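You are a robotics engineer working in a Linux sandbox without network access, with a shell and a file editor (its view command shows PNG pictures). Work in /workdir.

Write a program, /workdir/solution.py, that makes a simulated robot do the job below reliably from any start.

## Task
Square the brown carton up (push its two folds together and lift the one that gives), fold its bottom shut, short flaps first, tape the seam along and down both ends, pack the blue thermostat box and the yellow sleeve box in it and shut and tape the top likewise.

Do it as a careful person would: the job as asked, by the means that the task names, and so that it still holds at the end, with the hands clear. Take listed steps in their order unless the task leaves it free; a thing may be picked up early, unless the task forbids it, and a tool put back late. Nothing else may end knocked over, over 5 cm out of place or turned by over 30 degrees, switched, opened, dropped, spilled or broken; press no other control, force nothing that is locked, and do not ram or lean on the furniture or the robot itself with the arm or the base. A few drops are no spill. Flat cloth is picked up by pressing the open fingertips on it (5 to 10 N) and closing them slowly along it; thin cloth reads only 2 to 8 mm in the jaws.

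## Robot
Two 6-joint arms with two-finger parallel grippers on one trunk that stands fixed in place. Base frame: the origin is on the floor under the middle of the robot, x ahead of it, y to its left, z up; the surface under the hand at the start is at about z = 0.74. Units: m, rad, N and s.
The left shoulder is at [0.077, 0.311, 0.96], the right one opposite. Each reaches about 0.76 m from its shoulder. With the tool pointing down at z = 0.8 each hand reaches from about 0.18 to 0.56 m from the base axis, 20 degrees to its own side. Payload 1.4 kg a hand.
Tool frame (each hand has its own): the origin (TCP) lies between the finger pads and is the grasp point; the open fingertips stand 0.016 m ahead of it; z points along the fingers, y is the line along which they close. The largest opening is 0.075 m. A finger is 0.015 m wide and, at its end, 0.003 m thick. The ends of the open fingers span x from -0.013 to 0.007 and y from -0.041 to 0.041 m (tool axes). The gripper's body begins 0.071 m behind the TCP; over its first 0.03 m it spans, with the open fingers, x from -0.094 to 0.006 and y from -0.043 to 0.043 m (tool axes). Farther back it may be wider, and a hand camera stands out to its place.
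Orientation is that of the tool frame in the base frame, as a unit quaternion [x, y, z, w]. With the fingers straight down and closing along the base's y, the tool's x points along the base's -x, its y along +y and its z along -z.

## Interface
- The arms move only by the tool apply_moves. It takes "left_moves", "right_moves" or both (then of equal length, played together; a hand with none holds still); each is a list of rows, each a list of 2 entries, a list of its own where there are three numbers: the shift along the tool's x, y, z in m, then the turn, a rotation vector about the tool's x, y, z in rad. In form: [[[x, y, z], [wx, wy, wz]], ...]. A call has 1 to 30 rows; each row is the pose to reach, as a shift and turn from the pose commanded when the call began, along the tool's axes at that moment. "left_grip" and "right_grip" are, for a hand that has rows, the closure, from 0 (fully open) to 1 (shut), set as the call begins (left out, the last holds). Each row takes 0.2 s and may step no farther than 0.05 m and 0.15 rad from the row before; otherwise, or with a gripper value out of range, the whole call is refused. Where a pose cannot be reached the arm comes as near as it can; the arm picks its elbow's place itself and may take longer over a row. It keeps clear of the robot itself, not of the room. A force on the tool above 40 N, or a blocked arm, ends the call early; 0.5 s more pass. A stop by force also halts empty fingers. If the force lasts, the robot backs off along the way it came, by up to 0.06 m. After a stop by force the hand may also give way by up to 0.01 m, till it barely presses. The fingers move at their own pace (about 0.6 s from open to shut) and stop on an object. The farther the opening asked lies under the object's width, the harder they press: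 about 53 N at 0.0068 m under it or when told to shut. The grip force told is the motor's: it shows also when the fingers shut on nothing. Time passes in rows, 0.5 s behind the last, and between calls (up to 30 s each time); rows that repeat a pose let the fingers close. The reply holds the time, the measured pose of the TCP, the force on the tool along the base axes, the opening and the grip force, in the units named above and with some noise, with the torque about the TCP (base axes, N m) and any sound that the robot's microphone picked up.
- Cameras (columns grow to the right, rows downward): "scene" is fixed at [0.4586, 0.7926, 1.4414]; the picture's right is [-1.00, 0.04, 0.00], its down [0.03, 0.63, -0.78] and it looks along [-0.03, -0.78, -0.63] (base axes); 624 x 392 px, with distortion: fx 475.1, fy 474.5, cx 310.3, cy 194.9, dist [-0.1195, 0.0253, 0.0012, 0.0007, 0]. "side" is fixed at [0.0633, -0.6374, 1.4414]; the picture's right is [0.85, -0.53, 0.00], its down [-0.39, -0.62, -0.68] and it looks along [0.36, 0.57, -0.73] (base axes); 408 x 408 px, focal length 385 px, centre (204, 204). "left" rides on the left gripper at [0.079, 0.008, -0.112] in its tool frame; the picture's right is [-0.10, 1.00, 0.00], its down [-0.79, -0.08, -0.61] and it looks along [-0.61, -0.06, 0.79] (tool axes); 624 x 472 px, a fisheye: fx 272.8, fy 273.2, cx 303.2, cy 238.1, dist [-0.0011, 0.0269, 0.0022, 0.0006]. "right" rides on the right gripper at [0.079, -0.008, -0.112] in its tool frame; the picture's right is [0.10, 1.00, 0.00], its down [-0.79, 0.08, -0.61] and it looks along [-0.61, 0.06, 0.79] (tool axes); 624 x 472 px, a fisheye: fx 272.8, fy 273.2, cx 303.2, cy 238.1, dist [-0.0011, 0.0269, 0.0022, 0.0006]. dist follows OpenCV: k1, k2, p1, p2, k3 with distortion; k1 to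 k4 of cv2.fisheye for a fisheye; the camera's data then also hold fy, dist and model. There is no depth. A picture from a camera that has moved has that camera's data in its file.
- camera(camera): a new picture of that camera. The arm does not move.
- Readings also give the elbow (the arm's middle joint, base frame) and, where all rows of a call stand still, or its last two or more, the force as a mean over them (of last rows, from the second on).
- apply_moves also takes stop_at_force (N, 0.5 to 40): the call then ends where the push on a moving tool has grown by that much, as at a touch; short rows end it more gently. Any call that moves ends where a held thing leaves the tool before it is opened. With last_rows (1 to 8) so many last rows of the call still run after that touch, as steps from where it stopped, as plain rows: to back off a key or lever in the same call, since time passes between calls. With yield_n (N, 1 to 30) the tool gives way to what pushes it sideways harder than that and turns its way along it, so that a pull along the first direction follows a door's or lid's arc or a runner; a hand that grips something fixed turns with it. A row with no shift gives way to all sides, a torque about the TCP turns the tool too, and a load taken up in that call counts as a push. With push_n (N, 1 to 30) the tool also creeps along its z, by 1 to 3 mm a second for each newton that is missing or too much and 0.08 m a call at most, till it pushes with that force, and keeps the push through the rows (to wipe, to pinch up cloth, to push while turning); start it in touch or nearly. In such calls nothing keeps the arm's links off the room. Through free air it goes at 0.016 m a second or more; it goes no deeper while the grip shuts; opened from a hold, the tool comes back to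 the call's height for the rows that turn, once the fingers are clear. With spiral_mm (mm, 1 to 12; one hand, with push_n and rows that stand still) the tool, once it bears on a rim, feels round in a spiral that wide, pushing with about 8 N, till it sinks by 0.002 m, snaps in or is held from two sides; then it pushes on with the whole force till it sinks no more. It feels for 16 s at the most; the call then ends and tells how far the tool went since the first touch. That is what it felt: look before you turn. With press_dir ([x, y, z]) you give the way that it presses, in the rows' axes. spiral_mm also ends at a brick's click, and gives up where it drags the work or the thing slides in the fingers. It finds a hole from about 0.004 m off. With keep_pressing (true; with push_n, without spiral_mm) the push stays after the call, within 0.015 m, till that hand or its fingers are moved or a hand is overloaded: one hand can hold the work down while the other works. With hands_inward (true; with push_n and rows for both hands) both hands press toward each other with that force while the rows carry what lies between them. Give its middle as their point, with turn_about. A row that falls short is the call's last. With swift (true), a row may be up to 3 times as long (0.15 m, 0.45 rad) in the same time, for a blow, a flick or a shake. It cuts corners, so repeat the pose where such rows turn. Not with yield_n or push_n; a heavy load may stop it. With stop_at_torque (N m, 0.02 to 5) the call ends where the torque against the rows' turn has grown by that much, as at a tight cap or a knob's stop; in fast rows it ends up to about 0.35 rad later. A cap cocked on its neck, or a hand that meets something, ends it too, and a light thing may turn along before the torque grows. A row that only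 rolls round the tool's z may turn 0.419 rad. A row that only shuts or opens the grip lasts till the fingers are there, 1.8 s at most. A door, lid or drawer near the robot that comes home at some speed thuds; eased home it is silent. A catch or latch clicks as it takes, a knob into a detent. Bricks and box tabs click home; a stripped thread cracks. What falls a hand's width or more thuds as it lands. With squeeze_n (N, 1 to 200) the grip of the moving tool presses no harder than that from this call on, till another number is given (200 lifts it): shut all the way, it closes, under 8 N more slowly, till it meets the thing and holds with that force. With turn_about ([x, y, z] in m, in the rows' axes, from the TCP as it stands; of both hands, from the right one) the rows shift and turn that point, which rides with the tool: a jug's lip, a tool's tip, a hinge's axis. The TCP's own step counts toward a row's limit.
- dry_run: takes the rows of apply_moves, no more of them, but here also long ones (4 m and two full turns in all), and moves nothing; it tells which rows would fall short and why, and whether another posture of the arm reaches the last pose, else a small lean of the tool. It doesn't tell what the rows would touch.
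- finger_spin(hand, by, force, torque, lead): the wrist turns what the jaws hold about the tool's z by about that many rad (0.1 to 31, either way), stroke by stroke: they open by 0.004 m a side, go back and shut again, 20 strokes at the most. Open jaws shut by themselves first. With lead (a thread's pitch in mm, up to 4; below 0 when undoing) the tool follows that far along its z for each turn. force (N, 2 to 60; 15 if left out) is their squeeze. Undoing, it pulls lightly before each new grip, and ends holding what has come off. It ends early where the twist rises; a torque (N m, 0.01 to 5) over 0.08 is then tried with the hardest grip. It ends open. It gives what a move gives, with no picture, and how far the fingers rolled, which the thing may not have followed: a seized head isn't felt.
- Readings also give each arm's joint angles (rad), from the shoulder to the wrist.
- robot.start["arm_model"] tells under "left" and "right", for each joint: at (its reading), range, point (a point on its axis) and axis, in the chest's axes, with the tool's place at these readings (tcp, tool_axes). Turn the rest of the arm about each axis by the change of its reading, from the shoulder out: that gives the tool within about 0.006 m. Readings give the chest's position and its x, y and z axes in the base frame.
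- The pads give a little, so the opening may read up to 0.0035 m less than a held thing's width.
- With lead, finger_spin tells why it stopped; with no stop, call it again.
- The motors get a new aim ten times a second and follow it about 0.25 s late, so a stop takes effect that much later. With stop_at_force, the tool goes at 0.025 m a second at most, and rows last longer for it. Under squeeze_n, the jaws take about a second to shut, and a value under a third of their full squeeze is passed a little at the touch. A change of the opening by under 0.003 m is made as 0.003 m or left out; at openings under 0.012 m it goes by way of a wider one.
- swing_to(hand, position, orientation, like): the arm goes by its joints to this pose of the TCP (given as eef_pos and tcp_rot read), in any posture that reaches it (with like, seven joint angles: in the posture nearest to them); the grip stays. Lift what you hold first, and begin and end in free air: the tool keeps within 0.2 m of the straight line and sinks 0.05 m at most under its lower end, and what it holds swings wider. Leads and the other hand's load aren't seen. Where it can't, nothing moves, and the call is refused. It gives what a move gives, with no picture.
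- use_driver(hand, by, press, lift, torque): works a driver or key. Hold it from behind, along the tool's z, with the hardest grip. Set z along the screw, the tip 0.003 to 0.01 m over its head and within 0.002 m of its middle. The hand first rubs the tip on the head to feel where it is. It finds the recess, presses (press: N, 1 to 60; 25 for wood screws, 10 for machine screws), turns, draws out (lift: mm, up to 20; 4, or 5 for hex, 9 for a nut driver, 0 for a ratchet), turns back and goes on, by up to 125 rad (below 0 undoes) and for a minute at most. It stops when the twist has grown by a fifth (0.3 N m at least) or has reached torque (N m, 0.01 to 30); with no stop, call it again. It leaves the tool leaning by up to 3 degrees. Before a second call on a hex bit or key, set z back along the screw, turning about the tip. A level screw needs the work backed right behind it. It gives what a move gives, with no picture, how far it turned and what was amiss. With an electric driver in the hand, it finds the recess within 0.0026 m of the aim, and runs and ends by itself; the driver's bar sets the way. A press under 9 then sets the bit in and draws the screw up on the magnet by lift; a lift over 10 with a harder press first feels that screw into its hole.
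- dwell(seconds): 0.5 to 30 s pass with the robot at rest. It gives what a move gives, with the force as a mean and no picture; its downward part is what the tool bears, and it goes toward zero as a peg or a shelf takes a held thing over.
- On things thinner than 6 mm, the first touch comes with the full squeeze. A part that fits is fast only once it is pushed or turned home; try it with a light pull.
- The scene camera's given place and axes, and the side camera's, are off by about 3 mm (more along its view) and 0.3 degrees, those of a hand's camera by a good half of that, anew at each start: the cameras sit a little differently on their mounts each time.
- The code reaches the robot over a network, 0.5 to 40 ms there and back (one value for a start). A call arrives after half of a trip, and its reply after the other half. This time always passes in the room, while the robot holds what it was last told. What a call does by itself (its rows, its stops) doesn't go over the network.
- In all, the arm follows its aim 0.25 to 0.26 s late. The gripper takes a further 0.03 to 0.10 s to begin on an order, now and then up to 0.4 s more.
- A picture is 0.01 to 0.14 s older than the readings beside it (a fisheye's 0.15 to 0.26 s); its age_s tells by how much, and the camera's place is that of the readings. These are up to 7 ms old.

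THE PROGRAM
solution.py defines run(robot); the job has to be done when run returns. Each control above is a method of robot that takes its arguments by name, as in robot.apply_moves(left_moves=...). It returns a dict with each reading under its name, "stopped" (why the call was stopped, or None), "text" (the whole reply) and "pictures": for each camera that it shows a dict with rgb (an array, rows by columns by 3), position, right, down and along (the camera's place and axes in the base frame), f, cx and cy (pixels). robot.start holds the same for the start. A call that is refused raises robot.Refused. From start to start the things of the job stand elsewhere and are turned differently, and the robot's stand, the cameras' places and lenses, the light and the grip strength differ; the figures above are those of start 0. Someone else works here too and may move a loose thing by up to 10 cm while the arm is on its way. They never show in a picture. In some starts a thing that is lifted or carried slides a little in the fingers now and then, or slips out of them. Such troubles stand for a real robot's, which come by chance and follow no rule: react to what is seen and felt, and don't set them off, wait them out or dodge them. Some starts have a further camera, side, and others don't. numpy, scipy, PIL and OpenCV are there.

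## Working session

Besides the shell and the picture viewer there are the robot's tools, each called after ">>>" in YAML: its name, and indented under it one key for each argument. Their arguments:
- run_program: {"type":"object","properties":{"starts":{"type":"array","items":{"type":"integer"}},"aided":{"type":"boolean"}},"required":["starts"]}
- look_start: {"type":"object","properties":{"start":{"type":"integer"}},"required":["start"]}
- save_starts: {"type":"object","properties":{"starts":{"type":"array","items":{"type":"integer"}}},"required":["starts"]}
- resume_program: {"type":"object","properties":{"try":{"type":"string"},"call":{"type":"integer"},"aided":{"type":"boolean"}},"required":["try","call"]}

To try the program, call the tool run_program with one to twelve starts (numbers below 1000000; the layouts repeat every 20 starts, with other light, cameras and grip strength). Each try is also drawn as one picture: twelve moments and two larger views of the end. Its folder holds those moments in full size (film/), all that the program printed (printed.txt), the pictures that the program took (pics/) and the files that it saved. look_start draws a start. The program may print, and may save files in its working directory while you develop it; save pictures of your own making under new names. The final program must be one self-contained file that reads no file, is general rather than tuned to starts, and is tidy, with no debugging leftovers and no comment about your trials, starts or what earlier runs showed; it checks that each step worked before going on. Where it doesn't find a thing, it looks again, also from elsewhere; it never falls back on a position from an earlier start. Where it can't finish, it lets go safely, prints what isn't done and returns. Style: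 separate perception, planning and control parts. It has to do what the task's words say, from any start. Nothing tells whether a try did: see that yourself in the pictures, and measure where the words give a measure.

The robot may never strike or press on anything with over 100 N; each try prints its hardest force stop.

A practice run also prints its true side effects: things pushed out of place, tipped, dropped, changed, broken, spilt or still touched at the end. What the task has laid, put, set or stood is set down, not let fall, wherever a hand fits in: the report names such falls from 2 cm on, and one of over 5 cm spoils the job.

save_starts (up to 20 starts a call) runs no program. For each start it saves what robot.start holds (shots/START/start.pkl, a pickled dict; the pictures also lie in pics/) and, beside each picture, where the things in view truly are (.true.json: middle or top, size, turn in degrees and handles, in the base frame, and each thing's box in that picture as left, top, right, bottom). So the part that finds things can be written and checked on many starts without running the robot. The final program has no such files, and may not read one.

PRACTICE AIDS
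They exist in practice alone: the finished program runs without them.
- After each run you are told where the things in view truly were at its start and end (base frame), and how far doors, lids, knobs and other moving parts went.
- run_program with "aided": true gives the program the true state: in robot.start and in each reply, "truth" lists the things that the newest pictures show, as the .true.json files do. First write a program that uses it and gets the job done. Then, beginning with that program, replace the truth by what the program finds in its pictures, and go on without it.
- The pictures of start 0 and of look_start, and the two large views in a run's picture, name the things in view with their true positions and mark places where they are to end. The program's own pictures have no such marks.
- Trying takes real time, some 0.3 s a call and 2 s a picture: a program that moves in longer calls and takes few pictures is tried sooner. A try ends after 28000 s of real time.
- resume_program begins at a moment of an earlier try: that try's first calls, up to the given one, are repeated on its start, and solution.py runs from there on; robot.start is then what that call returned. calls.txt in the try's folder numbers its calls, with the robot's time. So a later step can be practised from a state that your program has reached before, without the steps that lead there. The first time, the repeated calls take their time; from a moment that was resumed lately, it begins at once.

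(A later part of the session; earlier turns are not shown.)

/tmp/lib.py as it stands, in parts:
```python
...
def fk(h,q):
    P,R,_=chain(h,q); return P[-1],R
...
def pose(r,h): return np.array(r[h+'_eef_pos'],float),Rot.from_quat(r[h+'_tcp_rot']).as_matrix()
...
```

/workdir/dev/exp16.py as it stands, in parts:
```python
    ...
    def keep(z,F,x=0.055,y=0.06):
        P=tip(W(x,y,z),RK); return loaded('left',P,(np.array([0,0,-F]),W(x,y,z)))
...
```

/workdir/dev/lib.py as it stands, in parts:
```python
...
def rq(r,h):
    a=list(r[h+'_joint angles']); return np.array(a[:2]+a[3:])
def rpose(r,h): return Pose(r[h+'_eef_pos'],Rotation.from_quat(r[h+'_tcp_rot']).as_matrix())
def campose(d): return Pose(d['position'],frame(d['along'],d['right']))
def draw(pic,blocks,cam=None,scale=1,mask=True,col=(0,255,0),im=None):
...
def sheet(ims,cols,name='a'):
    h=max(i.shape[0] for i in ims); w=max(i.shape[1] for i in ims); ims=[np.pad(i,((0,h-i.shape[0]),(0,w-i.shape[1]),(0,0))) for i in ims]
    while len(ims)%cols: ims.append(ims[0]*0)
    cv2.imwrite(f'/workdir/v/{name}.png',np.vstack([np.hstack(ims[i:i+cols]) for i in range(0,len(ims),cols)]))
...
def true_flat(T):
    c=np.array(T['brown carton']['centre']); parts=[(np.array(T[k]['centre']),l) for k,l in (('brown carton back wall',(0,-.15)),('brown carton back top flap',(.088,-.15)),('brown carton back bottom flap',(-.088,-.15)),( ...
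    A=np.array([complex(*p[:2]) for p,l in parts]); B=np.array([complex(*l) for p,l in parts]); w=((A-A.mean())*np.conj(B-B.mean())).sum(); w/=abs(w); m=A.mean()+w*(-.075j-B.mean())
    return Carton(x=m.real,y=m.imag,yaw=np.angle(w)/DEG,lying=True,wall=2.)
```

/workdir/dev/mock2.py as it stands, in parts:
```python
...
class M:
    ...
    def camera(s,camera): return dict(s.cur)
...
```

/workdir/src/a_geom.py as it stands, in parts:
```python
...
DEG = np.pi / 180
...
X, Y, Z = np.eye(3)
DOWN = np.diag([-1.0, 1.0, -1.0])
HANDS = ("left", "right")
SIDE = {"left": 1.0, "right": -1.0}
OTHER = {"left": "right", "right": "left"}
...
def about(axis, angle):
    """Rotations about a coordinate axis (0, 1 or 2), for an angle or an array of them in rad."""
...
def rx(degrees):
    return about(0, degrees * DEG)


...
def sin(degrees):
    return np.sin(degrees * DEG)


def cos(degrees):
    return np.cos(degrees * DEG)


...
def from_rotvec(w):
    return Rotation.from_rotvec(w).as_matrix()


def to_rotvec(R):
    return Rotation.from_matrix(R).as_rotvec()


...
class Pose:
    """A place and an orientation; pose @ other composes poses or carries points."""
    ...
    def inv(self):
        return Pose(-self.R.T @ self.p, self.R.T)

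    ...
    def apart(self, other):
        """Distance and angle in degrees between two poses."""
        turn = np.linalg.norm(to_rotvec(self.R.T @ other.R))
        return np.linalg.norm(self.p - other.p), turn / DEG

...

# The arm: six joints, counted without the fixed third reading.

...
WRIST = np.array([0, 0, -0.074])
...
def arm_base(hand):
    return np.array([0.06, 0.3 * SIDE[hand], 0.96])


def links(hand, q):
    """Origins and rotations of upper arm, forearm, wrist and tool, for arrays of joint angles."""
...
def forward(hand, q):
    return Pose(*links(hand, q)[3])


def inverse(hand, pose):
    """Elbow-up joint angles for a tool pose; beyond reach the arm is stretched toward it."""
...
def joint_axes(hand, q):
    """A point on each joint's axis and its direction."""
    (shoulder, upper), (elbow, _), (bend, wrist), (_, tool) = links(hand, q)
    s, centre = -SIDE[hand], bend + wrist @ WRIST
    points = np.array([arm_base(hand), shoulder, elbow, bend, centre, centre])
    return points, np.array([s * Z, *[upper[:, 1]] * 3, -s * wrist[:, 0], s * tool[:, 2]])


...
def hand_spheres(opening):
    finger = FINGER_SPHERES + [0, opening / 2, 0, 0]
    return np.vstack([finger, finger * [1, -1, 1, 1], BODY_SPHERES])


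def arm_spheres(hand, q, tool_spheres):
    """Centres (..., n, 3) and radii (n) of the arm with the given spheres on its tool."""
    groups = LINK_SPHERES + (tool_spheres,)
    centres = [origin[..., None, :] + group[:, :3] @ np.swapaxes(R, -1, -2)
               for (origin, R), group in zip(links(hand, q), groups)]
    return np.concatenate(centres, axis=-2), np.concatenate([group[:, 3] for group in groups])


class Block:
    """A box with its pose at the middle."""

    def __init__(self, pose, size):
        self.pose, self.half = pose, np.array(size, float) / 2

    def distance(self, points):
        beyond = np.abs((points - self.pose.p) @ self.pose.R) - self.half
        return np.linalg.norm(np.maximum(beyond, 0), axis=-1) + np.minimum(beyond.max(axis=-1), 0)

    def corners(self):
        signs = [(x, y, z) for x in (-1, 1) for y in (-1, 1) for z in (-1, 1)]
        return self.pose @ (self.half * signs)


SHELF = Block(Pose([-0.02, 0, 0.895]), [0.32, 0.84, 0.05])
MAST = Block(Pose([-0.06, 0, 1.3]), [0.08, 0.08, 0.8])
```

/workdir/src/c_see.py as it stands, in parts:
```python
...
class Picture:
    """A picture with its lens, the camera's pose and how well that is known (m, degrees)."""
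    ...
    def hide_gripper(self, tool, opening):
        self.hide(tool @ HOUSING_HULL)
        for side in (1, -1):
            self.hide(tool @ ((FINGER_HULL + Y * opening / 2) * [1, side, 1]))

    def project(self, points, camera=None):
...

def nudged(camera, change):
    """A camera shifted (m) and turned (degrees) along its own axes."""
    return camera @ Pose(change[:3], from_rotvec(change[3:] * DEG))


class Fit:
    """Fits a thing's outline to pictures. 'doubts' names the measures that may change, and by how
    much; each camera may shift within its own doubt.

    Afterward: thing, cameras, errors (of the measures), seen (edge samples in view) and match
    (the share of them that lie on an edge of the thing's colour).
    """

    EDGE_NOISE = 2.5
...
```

```bash
cd /workdir/dev; cat > /tmp/o1.py <<'E'
exec(open('/workdir/dev/lib.py').read())
out=[]
for s in (1,10,11,13,18,21):
    d=pickle.load(open(f'/workdir/runs/043_start{s}/cal.pkl','rb')); C=true_flat(d['T'])
    for i,v in enumerate(d['views']):
        h=v['hand']; o=OTHER[h]; p=Picture(v['pic'],campose(v['pic']),(.012,4.),arm_spheres(o,rq(v['read'],o),hand_spheres(.075))); p.hide_gripper(rpose(v['read'],h),.075); given=p.camera
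        f=Fit(C,{},[p],(40,30,16,10,6)); p.camera=f.cameras[0]; p.doubt=(.1,20.); f=Fit(C,{},[p],(6,4,4))
        out.append(dict(s=s,hand=h,q=rq(v['read'],h),cmd=v['cmd'],tool=rpose(v['read'],h).__dict__,given=given.__dict__,cam=f.cameras[0].__dict__,info=f.information/np.outer(f.scale,f.scale),match=f.match,seen=f.seen))
pickle.dump(out,open('/workdir/dev/camfits.pkl','wb'))
E
python3 /tmp/o1.py
cat > calfit.py <<'E'
exec(open('/workdir/dev/lib.py').read())
F=pickle.load(open('/workdir/dev/camfits.pkl','rb')); P=lambda d:Pose(d['p'],d['R'])
def grav(h,q):
    (s,u),(e,f),(b,w),(t,R)=links(h,q); pts,ax=joint_axes(h,q)
    M=[(1.4,s+u@[0,0,.13],2),(1.0,e+f@[.12,0,.05],3),(.45,b+w@[0,0,-.06],4),(.35,b+w@WRIST,5),(.7,t+R@[-.04,0,-.095],6)]
    return np.array([sum(np.cross(at-pts[j],-9.81*m*Z)@ax[j] for m,at,n in M if j<n) for j in range(6)])
for f in F: f['g']=grav(f['hand'],f['q']); f['mount']=P(f['tool']).inv()@P(f['given']); f['L']=np.linalg.cholesky(f['info']).T
def nud(p,c): return p@Pose(c[:3]*1e-3,from_rotvec(c[3:]*DEG))
KEYS=('dq','c','b','base','mount','gain','fr','waist','tool','wrist','up','fore')
def err(f,m):
    h=f['hand']; q=f['q']+(m['dq']+m['c']*f['g']+m['b']*np.tanh(f['g']/.1)+m['gain']*(f['q']-[.4,.4,1.6,.8,1.57,0])+m['fr']*np.tanh((f['cmd']-f['q'])/.003))*DEG; B=Pose(arm_base(h))
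    L=links(h,q); T=Pose(*L[3])
    for key,A in (('wrist',Pose(*L[2])),('fore',Pose(*L[1])),('up',Pose(*L[0])),('waist',Pose(arm_base(h),about(2,-SIDE[h]*q[0]))),('base',B)):
        if m[key].any(): T=nud(A,m[key])@A.inv()@T
    cam=nud(nud(T,m['tool'])@f['mount'],m['mount']); e=P(f['cam']).inv()@cam
    return np.r_[e.p,to_rotvec(e.R)/DEG]
def fit(V,pri):
    names=list(pri); sc=np.concatenate([np.broadcast_to(pri[n],6) for n in names])
    def un(x):
        m={k:np.zeros(6) for k in KEYS}; m.update(zip(names,(x*sc).reshape(-1,6))); return m
    res=lambda x:np.concatenate([f['L']@err(f,un(x)) for f in V]); x=np.zeros(len(sc))
    for it in range(2):
        r=res(x); J=np.column_stack([(res(x+d)-r)/.01 if s else r*0 for d,s in zip(np.eye(len(x))*.01,sc)]); dx=x*0
        for k in range(6):
            w=1/np.sqrt(1+((r+J@dx)/2)**2) if k else np.ones(len(r)); dx=-np.linalg.solve((J.T*w)@J+np.eye(len(x)),(J.T*w)@r+x)
        x=x+dx
    m=un(x); E=np.array([err(f,m) for f in V]); r=res(x); return m,E,(8*(np.sqrt(1+(r/2)**2)-1)).sum()
E
cat > /tmp/o.py <<'E'
exec(open('/workdir/dev/calfit.py').read())
mo=[1.5]*3+[.2]*3; tr=[20]*3+[0]*3; B=dict(dq=4,mount=mo)
for s in (1,10,11,18):
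  for h in HANDS:
    V=[f for f in F if f['s']==s and f['hand']==h]; o=[]
    for k in ('','base','waist','up','fore','wrist','tool','gain','c'):
        pri=dict(B); 
        if k: pri[k]={'gain':4,'c':[0,1,1,4,4,0]}.get(k,tr)
        m,E,c=fit(V,pri); o.append('%s %.0f'%(k,c))
    print(s,h[0],' | '.join(o))
E
time python3 /tmp/o.py
```

```text
1 l  149 | base 78 | waist 111 | up 121 | fore 133 | wrist 114 | tool 149 | gain 111 | c 106
1 r  878 | base 152 | waist 591 | up 822 | fore 638 | wrist 608 | tool 868 | gain 585 | c 603
10 l  183 | base 180 | waist 174 | up 180 | fore 175 | wrist 173 | tool 182 | gain 165 | c 142
10 r  753 | base 202 | waist 689 | up 630 | fore 723 | wrist 533 | tool 749 | gain 292 | c 486
11 l  300 | base 129 | waist 219 | up 236 | fore 220 | wrist 193 | tool 300 | gain 206 | c 232
11 r  901 | base 166 | waist 503 | up 671 | fore 574 | wrist 627 | tool 893 | gain 404 | c 468
18 l  228 | base 152 | waist 203 | up 215 | fore 211 | wrist 179 | tool 228 | gain 136 | c 154
18 r  1324 | base 198 | waist 917 | up 1104 | fore 1044 | wrist 917 | tool 1294 | gain 793 | c 805
real	0m7.596s
user	0m7.576s
sys	0m0.035s
```

```bash
cd /workdir/dev; cat > /tmp/o.py <<'E'
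exec(open('/workdir/dev/calfit.py').read())
mo=[1.5]*3+[.2]*3; tr=[20]*3+[0]*3; B=dict(dq=4,mount=mo,base=tr); M={}
for s in (1,21,10,11,13,18):
  for h in HANDS:
    V=[f for f in F if f['s']==s and f['hand']==h and f['match']>.9]; o=[]
    for k,p in (('',0),('c',[0,.3,.3,3,3,0]),('b',[0,0,0,1,1,0]),('fr',.5),('gain',2)):
        pri=dict(B); 
        if k: pri[k]=p
        m,E,c=fit(V,pri); o.append('%s %.0f'%(k,c))
        if k=='c': keep=m
    print(s,h[0],len(V),' | '.join(o),*[k+str(np.round(keep[k][:n],2 if k=='c' else 1)) for k,n in (('dq',6),('base',3),('c',5))])
E
time python3 /tmp/o.py
```

```text
1 l 18  78 | c 61 | b 75 | fr 70 | gain 68 dq[-0.7 -0.5  0.8  1.6 -1.9 -4.1] base[ 9.2 -0.3  0.9] c[0.   0.04 0.05 0.21 0.58]
1 r 18  152 | c 121 | b 148 | fr 135 | gain 133 dq[ 0.3 -1.2 -0.2 -5.6  0.5 -1.8] base[-19.1   2.6   0.6] c[0.   0.09 0.16 0.25 0.39]
21 l 18  90 | c 70 | b 86 | fr 80 | gain 80 dq[-0.8 -1.1  1.5  1.6 -2.1 -4.6] base[ 7.9  0.  -0.5] c[ 0.    0.07 -0.08  0.44  0.95]
21 r 17  128 | c 107 | b 116 | fr 100 | gain 104 dq[ 0.2 -1.   0.2 -5.8  0.4 -1.8] base[-20.    2.6   1.3] c[0.   0.07 0.08 0.27 0.08]
10 l 18  180 | c 139 | b 175 | fr 150 | gain 157 dq[-0.1 -2.2  1.7 -0.6  0.3 -0.1] base[ 2.2 -2.4 -4.4] c[0.   0.11 0.01 0.31 1.24]
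10 r 18  202 | c 122 | b 140 | fr 182 | gain 112 dq[-0.1 -0.4  0.3  2.4 -0.6 -1.6] base[14.7 -0.6 -1. ] c[ 0.    0.05  0.06  0.54 -0.4 ]
11 l 18  129 | c 122 | b 126 | fr 115 | gain 109 dq[ 0.1  0.2  0.2  2.5 -0.3  0.1] base[13.3  3.6  0.8] c[0.   0.02 0.04 0.33 0.18]
11 r 18  166 | c 121 | b 106 | fr 139 | gain 133 dq[ 0.2  0.5 -0.2 -4.8  0.1 -5.9] base[-18.8   1.9   7. ] c[0.   0.01 0.01 0.52 1.3 ]
13 l 16  100 | c 86 | b 96 | fr 78 | gain 78 dq[ 0.2 -1.   0.9 -0.8  1.8  0.4] base[-2.6 -1.9 -0.7] c[0.   0.05 0.02 0.41 0.89]
13 r 14  109 | c 73 | b 85 | fr 93 | gain 70 dq[ 0.   1.  -0.2 -1.6 -1.3 -5.4] base[0.8 0.4 3.1] c[ 0.    0.01  0.17 -0.04 -1.37]
18 l 17  143 | c 112 | b 130 | fr 126 | gain 100 dq[ 0.4 -0.5 -0.1  2.2  2.4 -0.6] base[ 9.6 -1.7 -4.7] c[ 0.    0.05  0.08  0.37 -0.03]
18 r 18  198 | c 172 | b 190 | fr 191 | gain 185 dq[ 0.7 -1.   0.4 -6.5 -0.2  3. ] base[-22.5  -6.7   3.9] c[0.   0.05 0.1  0.41 0.91]
real	0m7.600s
user	0m7.538s
sys	0m0.056s
```

```bash
cd /workdir/dev; cat > /tmp/o.py <<'E'
exec(open('/workdir/dev/calfit.py').read())
mo=[1.5]*3+[.2]*3; tr=[20]*3+[0]*3
CC=np.array([0,.05,.06,.35,.5,0])
for f in F: f['q0']=f['q']; f['q']=f['q']+CC*f['g']*DEG
A=[];Bs=[]
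for s in (1,21,10,11,13,18):
  st=pickle.load(open(f'/workdir/shots/{s%20}/start.pkl','rb'))
  for h in HANDS:
    V=[f for f in F if f['s']==s and f['hand']==h and f['match']>.9]
    m,E,c=fit(V,dict(dq=4,mount=mo,base=tr)); o=[]
    for q0 in (rq(st,h),inverse(h,Pose([.35,.3*SIDE[h],.95],DOWN)),inverse(h,Pose([.4,.25*SIDE[h],.8],DOWN))):
        o.append(np.round((forward(h,q0+m['dq']*DEG).p-forward(h,q0).p)*1e3+m['base'][:3],1))
    print(s,h[0],round(c),np.round(m['dq'],1),*o,'mount',np.round(m['mount'],1))
E
time python3 /tmp/o.py
```

```text
1 l 62 [-0.7 -0.6  0.6  1.6 -1.9 -4.1] [ 0.8 -2.5  1. ] [-0.5  1.2  2.1] [-0.   3.   3.2] mount [ 0.3 -0.3  3.3 -0.1  0.   0. ]
1 r 130 [ 0.2 -0.7 -0.1 -5.5  0.4 -1.8] [3.  6.9 2.1] [3.7 1.4 2.4] [5.4 4.9 2.9] mount [-0.7  0.   0.9  0.1  0.   0. ]
21 l 83 [-0.8 -0.8  0.6  1.6 -2.  -4.6] [-0.7 -1.9  0.4] [-1.9  2.   1.5] [-1.1  3.9  2.8] mount [-2.  -0.8 -2.   0.1 -0.   0.1]
21 r 111 [ 0.2 -0.6  0.2 -5.8  0.4 -1.8] [3.  6.9 2.3] [3.8 1.3 2.6] [4.8 4.7 3.2] mount [-0.   0.1  1.  -0.   0.1  0. ]
10 l 150 [-0.2 -0.6  0.6 -0.8  0.4 -0.1] [-0.7  2.  -1.5] [ 0.2  2.  -1.2] [ 1.   2.1 -0.3] mount [-0.6 -1.7  3.4 -0.   0.2  0.2]
10 r 155 [-0.2 -0.6  0.6  2.5 -0.5 -1.6] [ 4.2 -0.9  2.1] [ 4.2 -0.1  1.9] [ 4.7 -1.9  2.8] mount [ 0.7 -0.1 -0.3  0.1  0.  -0. ]
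11 l 126 [ 0.1 -0.5  0.4  2.6 -0.3  0.1] [ 4.  -5.   2.3] [1.8 1.2 3. ] [2.2 2.8 3.8] mount [ 1.  -0.7  0.3 -0.2  0.2  0.1]
11 r 145 [ 0.2 -0.4  0.  -4.8  0.1 -5.9] [0.8 4.6 1.9] [ 2.3 -2.1  1.8] [2.9 0.8 2.2] mount [-1.4 -1.9 -0.5 -0.2 -0.   0. ]
13 l 88 [ 0.2 -0.9  0.5 -0.8  1.8  0.4] [-3.2  2.4  0.5] [-1.9  2.2  0.5] [-0.   1.7  1.5] mount [-1.5 -0.3 -1.4  0.1 -0.1 -0. ]
13 r 97 [ 0.1  0.4  0.3 -1.2 -1.3 -5.3] [6.5 0.8 0.7] [6.7 0.7 0.6] [4.5 1.  0.5] mount [ 1.6 -0.6  4.  -0.3 -0.1 -0.2]
18 l 117 [ 0.4 -0.7  0.2  2.2  2.2 -0.5] [ 0.5 -2.7  1. ] [ 1.   2.9 -0.2] [2.9 3.5 0.3] mount [-1.3  0.5  1.1  0.2  0.3  0.3]
18 r 175 [ 0.7 -1.1  0.5 -6.3 -0.2  3. ] [1.3 2.7 2.8] [2.1 0.2 2.6] [3.  4.2 4.1] mount [-1.5  1.1 -0.9  0.1 -0.   0.1]
real	0m1.842s
user	0m1.782s
sys	0m0.105s
```

```bash
cd /workdir/dev
cat > /tmp/o.py <<'E'
exec(open('/workdir/dev/calfit.py').read())
for s in (1,21,10,11,13,18):
  for h in HANDS:
    V=[f for f in F if f['s']==s and f['hand']==h]; E=np.array([f['q']-f['cmd'] for f in V])[1:]/DEG; G=np.array([f['g'] for f in V])[1:]; S=np.sign(np.diff([f['cmd'] for f in V],axis=0))
    o=[];r=[]
    for j in range(6):
        A=np.c_[np.ones(len(E)),S[:,j]]; x=np.linalg.lstsq(A,E[:,j],rcond=None)[0]; o.append(x); r.append(np.std(E[:,j]-A@x))
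    o=np.array(o); pe=np.array([forward(h,f['q']).p-forward(h,f['cmd']).p for f in V])*1e3
    print(s,h[0],'bias',np.round(o[:,0],2),'fric',np.round(o[:,1],2),'res',np.round(r,2),'mm',np.round(pe.mean(0),1),np.round(pe.std(0),1))
E
python3 /tmp/o.py
```

```text
1 l bias [ 0.07 -0.08  0.08  0.12 -0.    0.  ] fric [-0.02 -0.13 -0.14 -0.32 -0.23 -0.31] res [0.08 0.28 0.58 0.45 0.14 0.19] mm [-0.9  0.  -0.3] [0.7 1.  1.8]
1 r bias [-0.04 -0.12 -0.08  0.2   0.21  0.05] fric [-0.03 -0.15 -0.05 -0.15 -0.37 -0.23] res [0.11 0.32 0.22 0.28 0.22 0.2 ] mm [-0.4 -0.6  0.7] [0.8 1.  1.8]
21 l bias [ 0.04 -0.12 -0.05  0.19  0.   -0.03] fric [-0.05 -0.16 -0.07 -0.4  -0.29 -0.31] res [0.07 0.26 0.42 0.33 0.12 0.14] mm [-0.5 -0.1  0.5] [0.6 0.8 1.4]
21 r bias [ 0.03 -0.05 -0.04  0.12  0.41  0.14] fric [ 0.03 -0.08 -0.02 -0.13 -0.43 -0.22] res [0.17 0.26 0.2  0.28 0.35 0.23] mm [-0.3 -0.9  0. ] [0.8 1.7 1.1]
10 l bias [ 0.01  0.02 -0.02  0.06  0.05 -0.05] fric [-0.03 -0.2   0.04 -0.39 -0.36 -0.28] res [0.05 0.16 0.38 0.34 0.14 0.14] mm [-0.4  0.3 -1.1] [1.1 1.  1.4]
10 r bias [ 0.04 -0.04  0.15 -0.2   0.08  0.07] fric [-0.02 -0.12 -0.13 -0.27 -0.32 -0.34] res [0.13 0.2  0.19 0.19 0.13 0.15] mm [-0.1  0.1 -0.5] [1.  1.  0.8]
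11 l bias [ 0.    0.1  -0.04  0.07  0.06 -0.02] fric [-0.   -0.24 -0.1  -0.2  -0.38 -0.32] res [0.09 0.23 0.45 0.33 0.16 0.13] mm [-0.1  0.2 -1.2] [1.2 0.9 1.9]
11 r bias [-0.01 -0.09  0.21 -0.21 -0.08 -0.02] fric [-0.04 -0.06  0.02 -0.15 -0.34 -0.28] res [0.16 0.23 0.2  0.29 0.14 0.24] mm [-0.5 -0.  -0.6] [0.9 1.  1.1]
13 l bias [-0.12  0.19 -0.07 -0.    0.03 -0.12] fric [-0.06 -0.15 -0.14 -0.35 -0.3  -0.29] res [0.1  0.23 0.37 0.34 0.2  0.11] mm [ 1.3 -0.1 -1.4] [0.9 1.1 1.5]
13 r bias [-0.04 -0.17  0.14 -0.15 -0.01 -0.17] fric [-0.1  -0.1  -0.11 -0.2  -0.38 -0.12] res [0.21 0.16 0.24 0.27 0.13 0.27] mm [-0.1 -0.2  0. ] [0.9 0.7 1.3]
18 l bias [ 0.05 -0.04  0.32 -0.2  -0.01  0.08] fric [-0.02 -0.23 -0.33 -0.37 -0.36 -0.34] res [0.16 0.33 0.44 0.34 0.16 0.19] mm [-0.5  0.  -1.4] [1.3 0.8 1.5]
18 r bias [ 0.03 -0.12  0.04 -0.06 -0.    0.03] fric [ 0.   -0.06 -0.08 -0.2  -0.42 -0.22] res [0.14 0.16 0.2  0.27 0.17 0.32] mm [-0.2  0.2 -0.1] [1.  1.1 0.8]
```

```bash
cd /workdir/src
python3 - <<'E'
s=open('a_geom.py').read()
a=s.index('# The arm: six joints'); b=s.index('class Block:')
new='''# An arm has six joints, counted without the fixed third reading.

JOINT_LOW = np.array([-2.583, -1.535, 0.49, -1.535, 0.035, -2.059])
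JOINT_HIGH = np.array([3.019, 2.059, 3.054, 1.535, 3.106, 2.059])
UPPER_ARM = np.array([0, 0, 0.264])
FOREARM = np.array([0.245, 0, 0.06])
WRIST = np.array([0, 0, -0.074])
HAND = np.array([0.044, 0, 0.1663])
FINGERTIP = np.array([0, 0, 0.016])
OPEN = 0.075
MOTOR_STIFFNESS = np.array([120, 120, 120, 13, 13, 10])
LINK_GIVE = np.array([0, 0.05, 0.06, 0.35, 0.5, 0]) * DEG
# How far an arm may truly be from its readings: joint angles, base, camera place, camera axes.
ARM_DOUBTS = np.array([0.5, 0.7, 0.6, 4, 1.6, 4] + [0.003] * 3 + [0.0017] * 3 + [0.2] * 3)


def row_of_spheres(a, b, count, radius):
    return [(*p, radius) for p in np.linspace(a, b, count)]


# The arm's bulk, as spheres (x, y, z, radius) in the frames of its links.
LINK_SPHERES = (
    np.array(row_of_spheres((0, 0, 0.05), UPPER_ARM, 5, 0.042)),
    np.array(row_of_spheres((0, 0.018, 0), (0.06, 0.018, 0.06), 2, 0.04)
             + row_of_spheres((0, -0.018, 0), (0.06, -0.018, 0.06), 2, 0.04)
             + row_of_spheres((0.1, 0, 0.06), FOREARM, 5, 0.034)),
    np.array(row_of_spheres((0, 0, 0), WRIST, 3, 0.037) + [(0.05, 0, -0.074, 0.03)]))
BODY_SPHERES = np.array(
    [(x, y, -0.088, 0.021) for x in (-0.074, -0.044, -0.014) for y in (-0.024, 0.024)]
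    + row_of_spheres((-0.044, 0, -0.12), (-0.044, 0, -0.175), 3, 0.033)
    + row_of_spheres((0.005, 0, -0.143), (0.055, 0, -0.132), 3, 0.009)
    + [(0.086, 0, -0.128, 0.021)])
FINGER_SPHERES = np.array([
    (0, 0.002, 0.009, 0.007), (-0.008, 0.006, -0.008, 0.011), (-0.008, 0.011, -0.03, 0.014),
    (-0.032, 0.011, -0.032, 0.013), (-0.011, 0.015, -0.055, 0.017),
    (-0.044, 0.015, -0.053, 0.017), (-0.078, 0.015, -0.056, 0.017)])


def hand_spheres(opening):
    finger = FINGER_SPHERES + [0, opening / 2, 0, 0]
    return np.vstack([finger, finger * [1, -1, 1, 1], BODY_SPHERES])


def nudged(pose, change):
    """A pose shifted (m) and turned (degrees) along its own axes."""
    return pose @ Pose(change[:3], from_rotvec(change[3:] * DEG))


def joint_margin(q):
    return np.minimum(q - JOINT_LOW, JOINT_HIGH - q).min(axis=-1)


class Arm:
    """An arm's kinematics in terms of its readings. Without errors (see ARM_DOUBTS) it is the
    ideal arm that the robot itself reckons with; with them, the arm as it truly stands."""

    def __init__(self, hand, errors=None):
        self.hand, self.sign = hand, -SIDE[hand]
        self.base = np.array([0.06, 0.3 * SIDE[hand], 0.96])
        self.offsets, self.give, self.mount_error = np.zeros(6), np.zeros(6), np.zeros(6)
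        if errors is not None:
            # The readings' place is true at the arm's home, whatever the joints' errors are.
            home = Pose([0.35, 0.3 * SIDE[hand], 0.95], DOWN)
            q = self.joints(home)
            self.offsets, self.give, self.mount_error = errors[:6] * DEG, LINK_GIVE, errors[9:]
            self.base = self.base + home.p - self.tool(q).p + errors[6:9]

    def links(self, q):
        """Origins and rotations of upper arm, forearm, wrist and tool, for arrays of angles."""
        q, s = np.asarray(q, float) + self.offsets, self.sign
        waist = about(2, s * q[..., 0])
        upper = waist @ about(1, q[..., 1])
        fore = upper @ about(1, q[..., 2] - np.pi / 2)
        wrist = fore @ about(1, q[..., 3] - np.pi / 2)
        tool = wrist @ about(0, -s * (q[..., 4] - np.pi / 2)) @ about(2, -s * q[..., 5]) @ DOWN
        shoulder = self.base + 0.02 * waist[..., 0]
        elbow = shoulder + upper @ UPPER_ARM
        bend = elbow + fore @ FOREARM
        return (shoulder, upper), (elbow, fore), (bend, wrist), (
            bend + wrist @ WRIST + tool @ HAND, tool)

    def torques(self, q, loads):
        """Joint torques with which the hand exerts these (force, point) loads."""
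        (shoulder, upper), (elbow, _), (bend, wrist), (_, tool) = self.links(q)
        s, centre = self.sign, bend + wrist @ WRIST
        points = np.array([self.base, shoulder, elbow, bend, centre, centre])
        axes = np.array([s * Z, *[upper[:, 1]] * 3, -s * wrist[:, 0], s * tool[:, 2]])
        return sum((np.cross(at - points, force) * axes).sum(axis=1) for force, at in loads)

    def sag(self, q):
        """How far the links give under the weight of hand and forearm."""
        if not self.give.any():
            return 0
        _, (elbow, _), _, (tcp, tool) = self.links(q)
        hand = self.torques(q, [(-7 * Z, tcp + tool @ [-0.04, 0, -0.095])])
        return self.give * (hand * [0, 2, 2.6, 1.2, 1, 0] + Y.repeat([1, 1, 4]) * 20 * np.hypot(
            *(elbow - self.base)[:2]) * np.sign(q[1]) * 0.5)

    def tool(self, q):
        return Pose(*self.links(q + self.sag(q))[3])

    def joints(self, pose):
        """Elbow-up readings for a tool pose; beyond reach the arm is stretched toward it."""
        centre = pose.p - pose.R @ HAND - self.base
        waist = np.arctan2(centre[1], centre[0])
        M = about(2, -waist) @ pose.R @ DOWN
        pitch = np.arctan2(M[0, 2], M[2, 2])
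        sway, roll = -np.arcsin(np.clip(M[1, 2], -1, 1)), np.arctan2(M[1, 0], M[1, 1])
        out = np.hypot(centre[0], centre[1]) - 0.02 - WRIST[2] * np.sin(pitch)
        up = centre[2] - WRIST[2] * np.cos(pitch)
        a, b = UPPER_ARM[2], np.linalg.norm(FOREARM)
        bend = np.arccos(np.clip((out * out + up * up - a * a - b * b) / (2 * a * b), -1, 1))
        shoulder = np.arctan2(out, up) - np.arctan2(b * np.sin(bend), a + b * np.cos(bend))
        elbow, s = bend + np.arctan2(FOREARM[2], FOREARM[0]), self.sign
        q = np.array([s * waist, shoulder, elbow, pitch - shoulder - elbow + np.pi,
                      np.pi / 2 - s * sway, -s * roll]) - self.offsets
        return q - self.sag(q)

    def margin(self, q):
        """How far the joints are from their limits, in rad."""
        return np.minimum(joint_margin(q), joint_margin(q + self.offsets))

    def spheres(self, q, tool_spheres):
        """Centres (..., n, 3) and radii (n) of the arm with the given spheres on its tool."""
        groups = LINK_SPHERES + (tool_spheres,)
        centres = [origin[..., None, :] + group[:, :3] @ np.swapaxes(R, -1, -2)
                   for (origin, R), group in zip(self.links(q), groups)]
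        return np.concatenate(centres, axis=-2), np.concatenate([g[:, 3] for g in groups])


IDEAL = {hand: Arm(hand) for hand in HANDS}


'''
old_sag=new[new.index('    def sag(self, q):'):new.index('    def tool(self, q):')]
new=new.replace(old_sag,'''    def sag(self, q):
        """How far the links give under the arm's own weight."""
        if not self.give.any():
            return 0
        tcp, tool = self.links(q)[3]
        torques = self.torques(q, [(-7 * Z, tcp + tool @ [-0.04, 0, -0.095])])
        return self.give * torques * [0, 3.9, 2.7, 1.2, 1, 0]

''')
open('a_geom.py','w').write(s[:a]+new+s[b:])
s=open('c_see.py').read()
a=s.index('def nudged('); b=s.index('class Fit:')
open('c_see.py','w').write(s[:a]+s[b:])
E
cd ../dev; cat > /tmp/o.py <<'E'
exec(open('/workdir/dev/lib.py').read())
F=pickle.load(open('/workdir/dev/camfits.pkl','rb'))
def grav(h,q):
    A=IDEAL[h]; (s,u),(e,f),(b,w),(t,R)=A.links(q)
    M=[(1.4,s+u@[0,0,.13],2),(1.0,e+f@[.12,0,.05],3),(.45,b+w@[0,0,-.06],4),(.35,b+w@WRIST,5),(.7,t+R@[-.04,0,-.095],6)]
    return sum(A.torques(q,[(-9.81*m*Z,at)])*(np.arange(6)<n) for m,at,n in M),A.torques(q,[(-7*Z,t+R@[-.04,0,-.095])])
G=np.array([grav(f['hand'],f['q']) for f in F])
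for j in range(1,5): c=np.polyfit(G[:,1,j],G[:,0,j],1); print(j,c,np.std(G[:,0,j]-np.polyval(c,G[:,1,j])))
A=Arm('left',np.random.normal(size=15)*ARM_DOUBTS); P=Pose([.4,.1,.85],rx(20)@DOWN); print(A.tool(A.joints(P)).apart(P))
ims=[]
def wire(pic,B,im,sc,col=(0,255,0)):
    c=B.corners()
    for i in range(8):
        for k in (1,2,4):
            if not i&k:
                L=np.linspace(c[i],c[i|k],30); ok=((L-pic.camera.p)@pic.camera.R[:,2])>.02
                for u in pic.project(L[ok]): cv2.circle(im,tuple(((u+.5)*sc).astype(int)),1,col,-1)
for s,c in ((4,'scene'),(7,'scene'),(6,'scene'),(10,'scene')):
    d=pickle.load(open(f'/workdir/shots/{s}/start.pkl','rb'))['pictures'][c]; p=Picture(d,campose(d),(.003,.3)); im=draw(p,None,scale=1.25); wire(p,SHELF,im,1.25); wire(p,MAST,im,1.25,(0,0,255)); ims.append(im)
sheet(ims,2)
E
python3 /tmp/o.py
```

```text
1 [ 3.9632 -1.9841] 0.9655055841025791
2 [1.6981 1.8271] 0.18984823102051293
3 [1.5273 0.0036] 0.020064656320611288
4 [0.981 0.   ] 5.0989989959518246e-17
(np.float64(3.560784329051109e-05), np.float64(0.008869771213471659))
```

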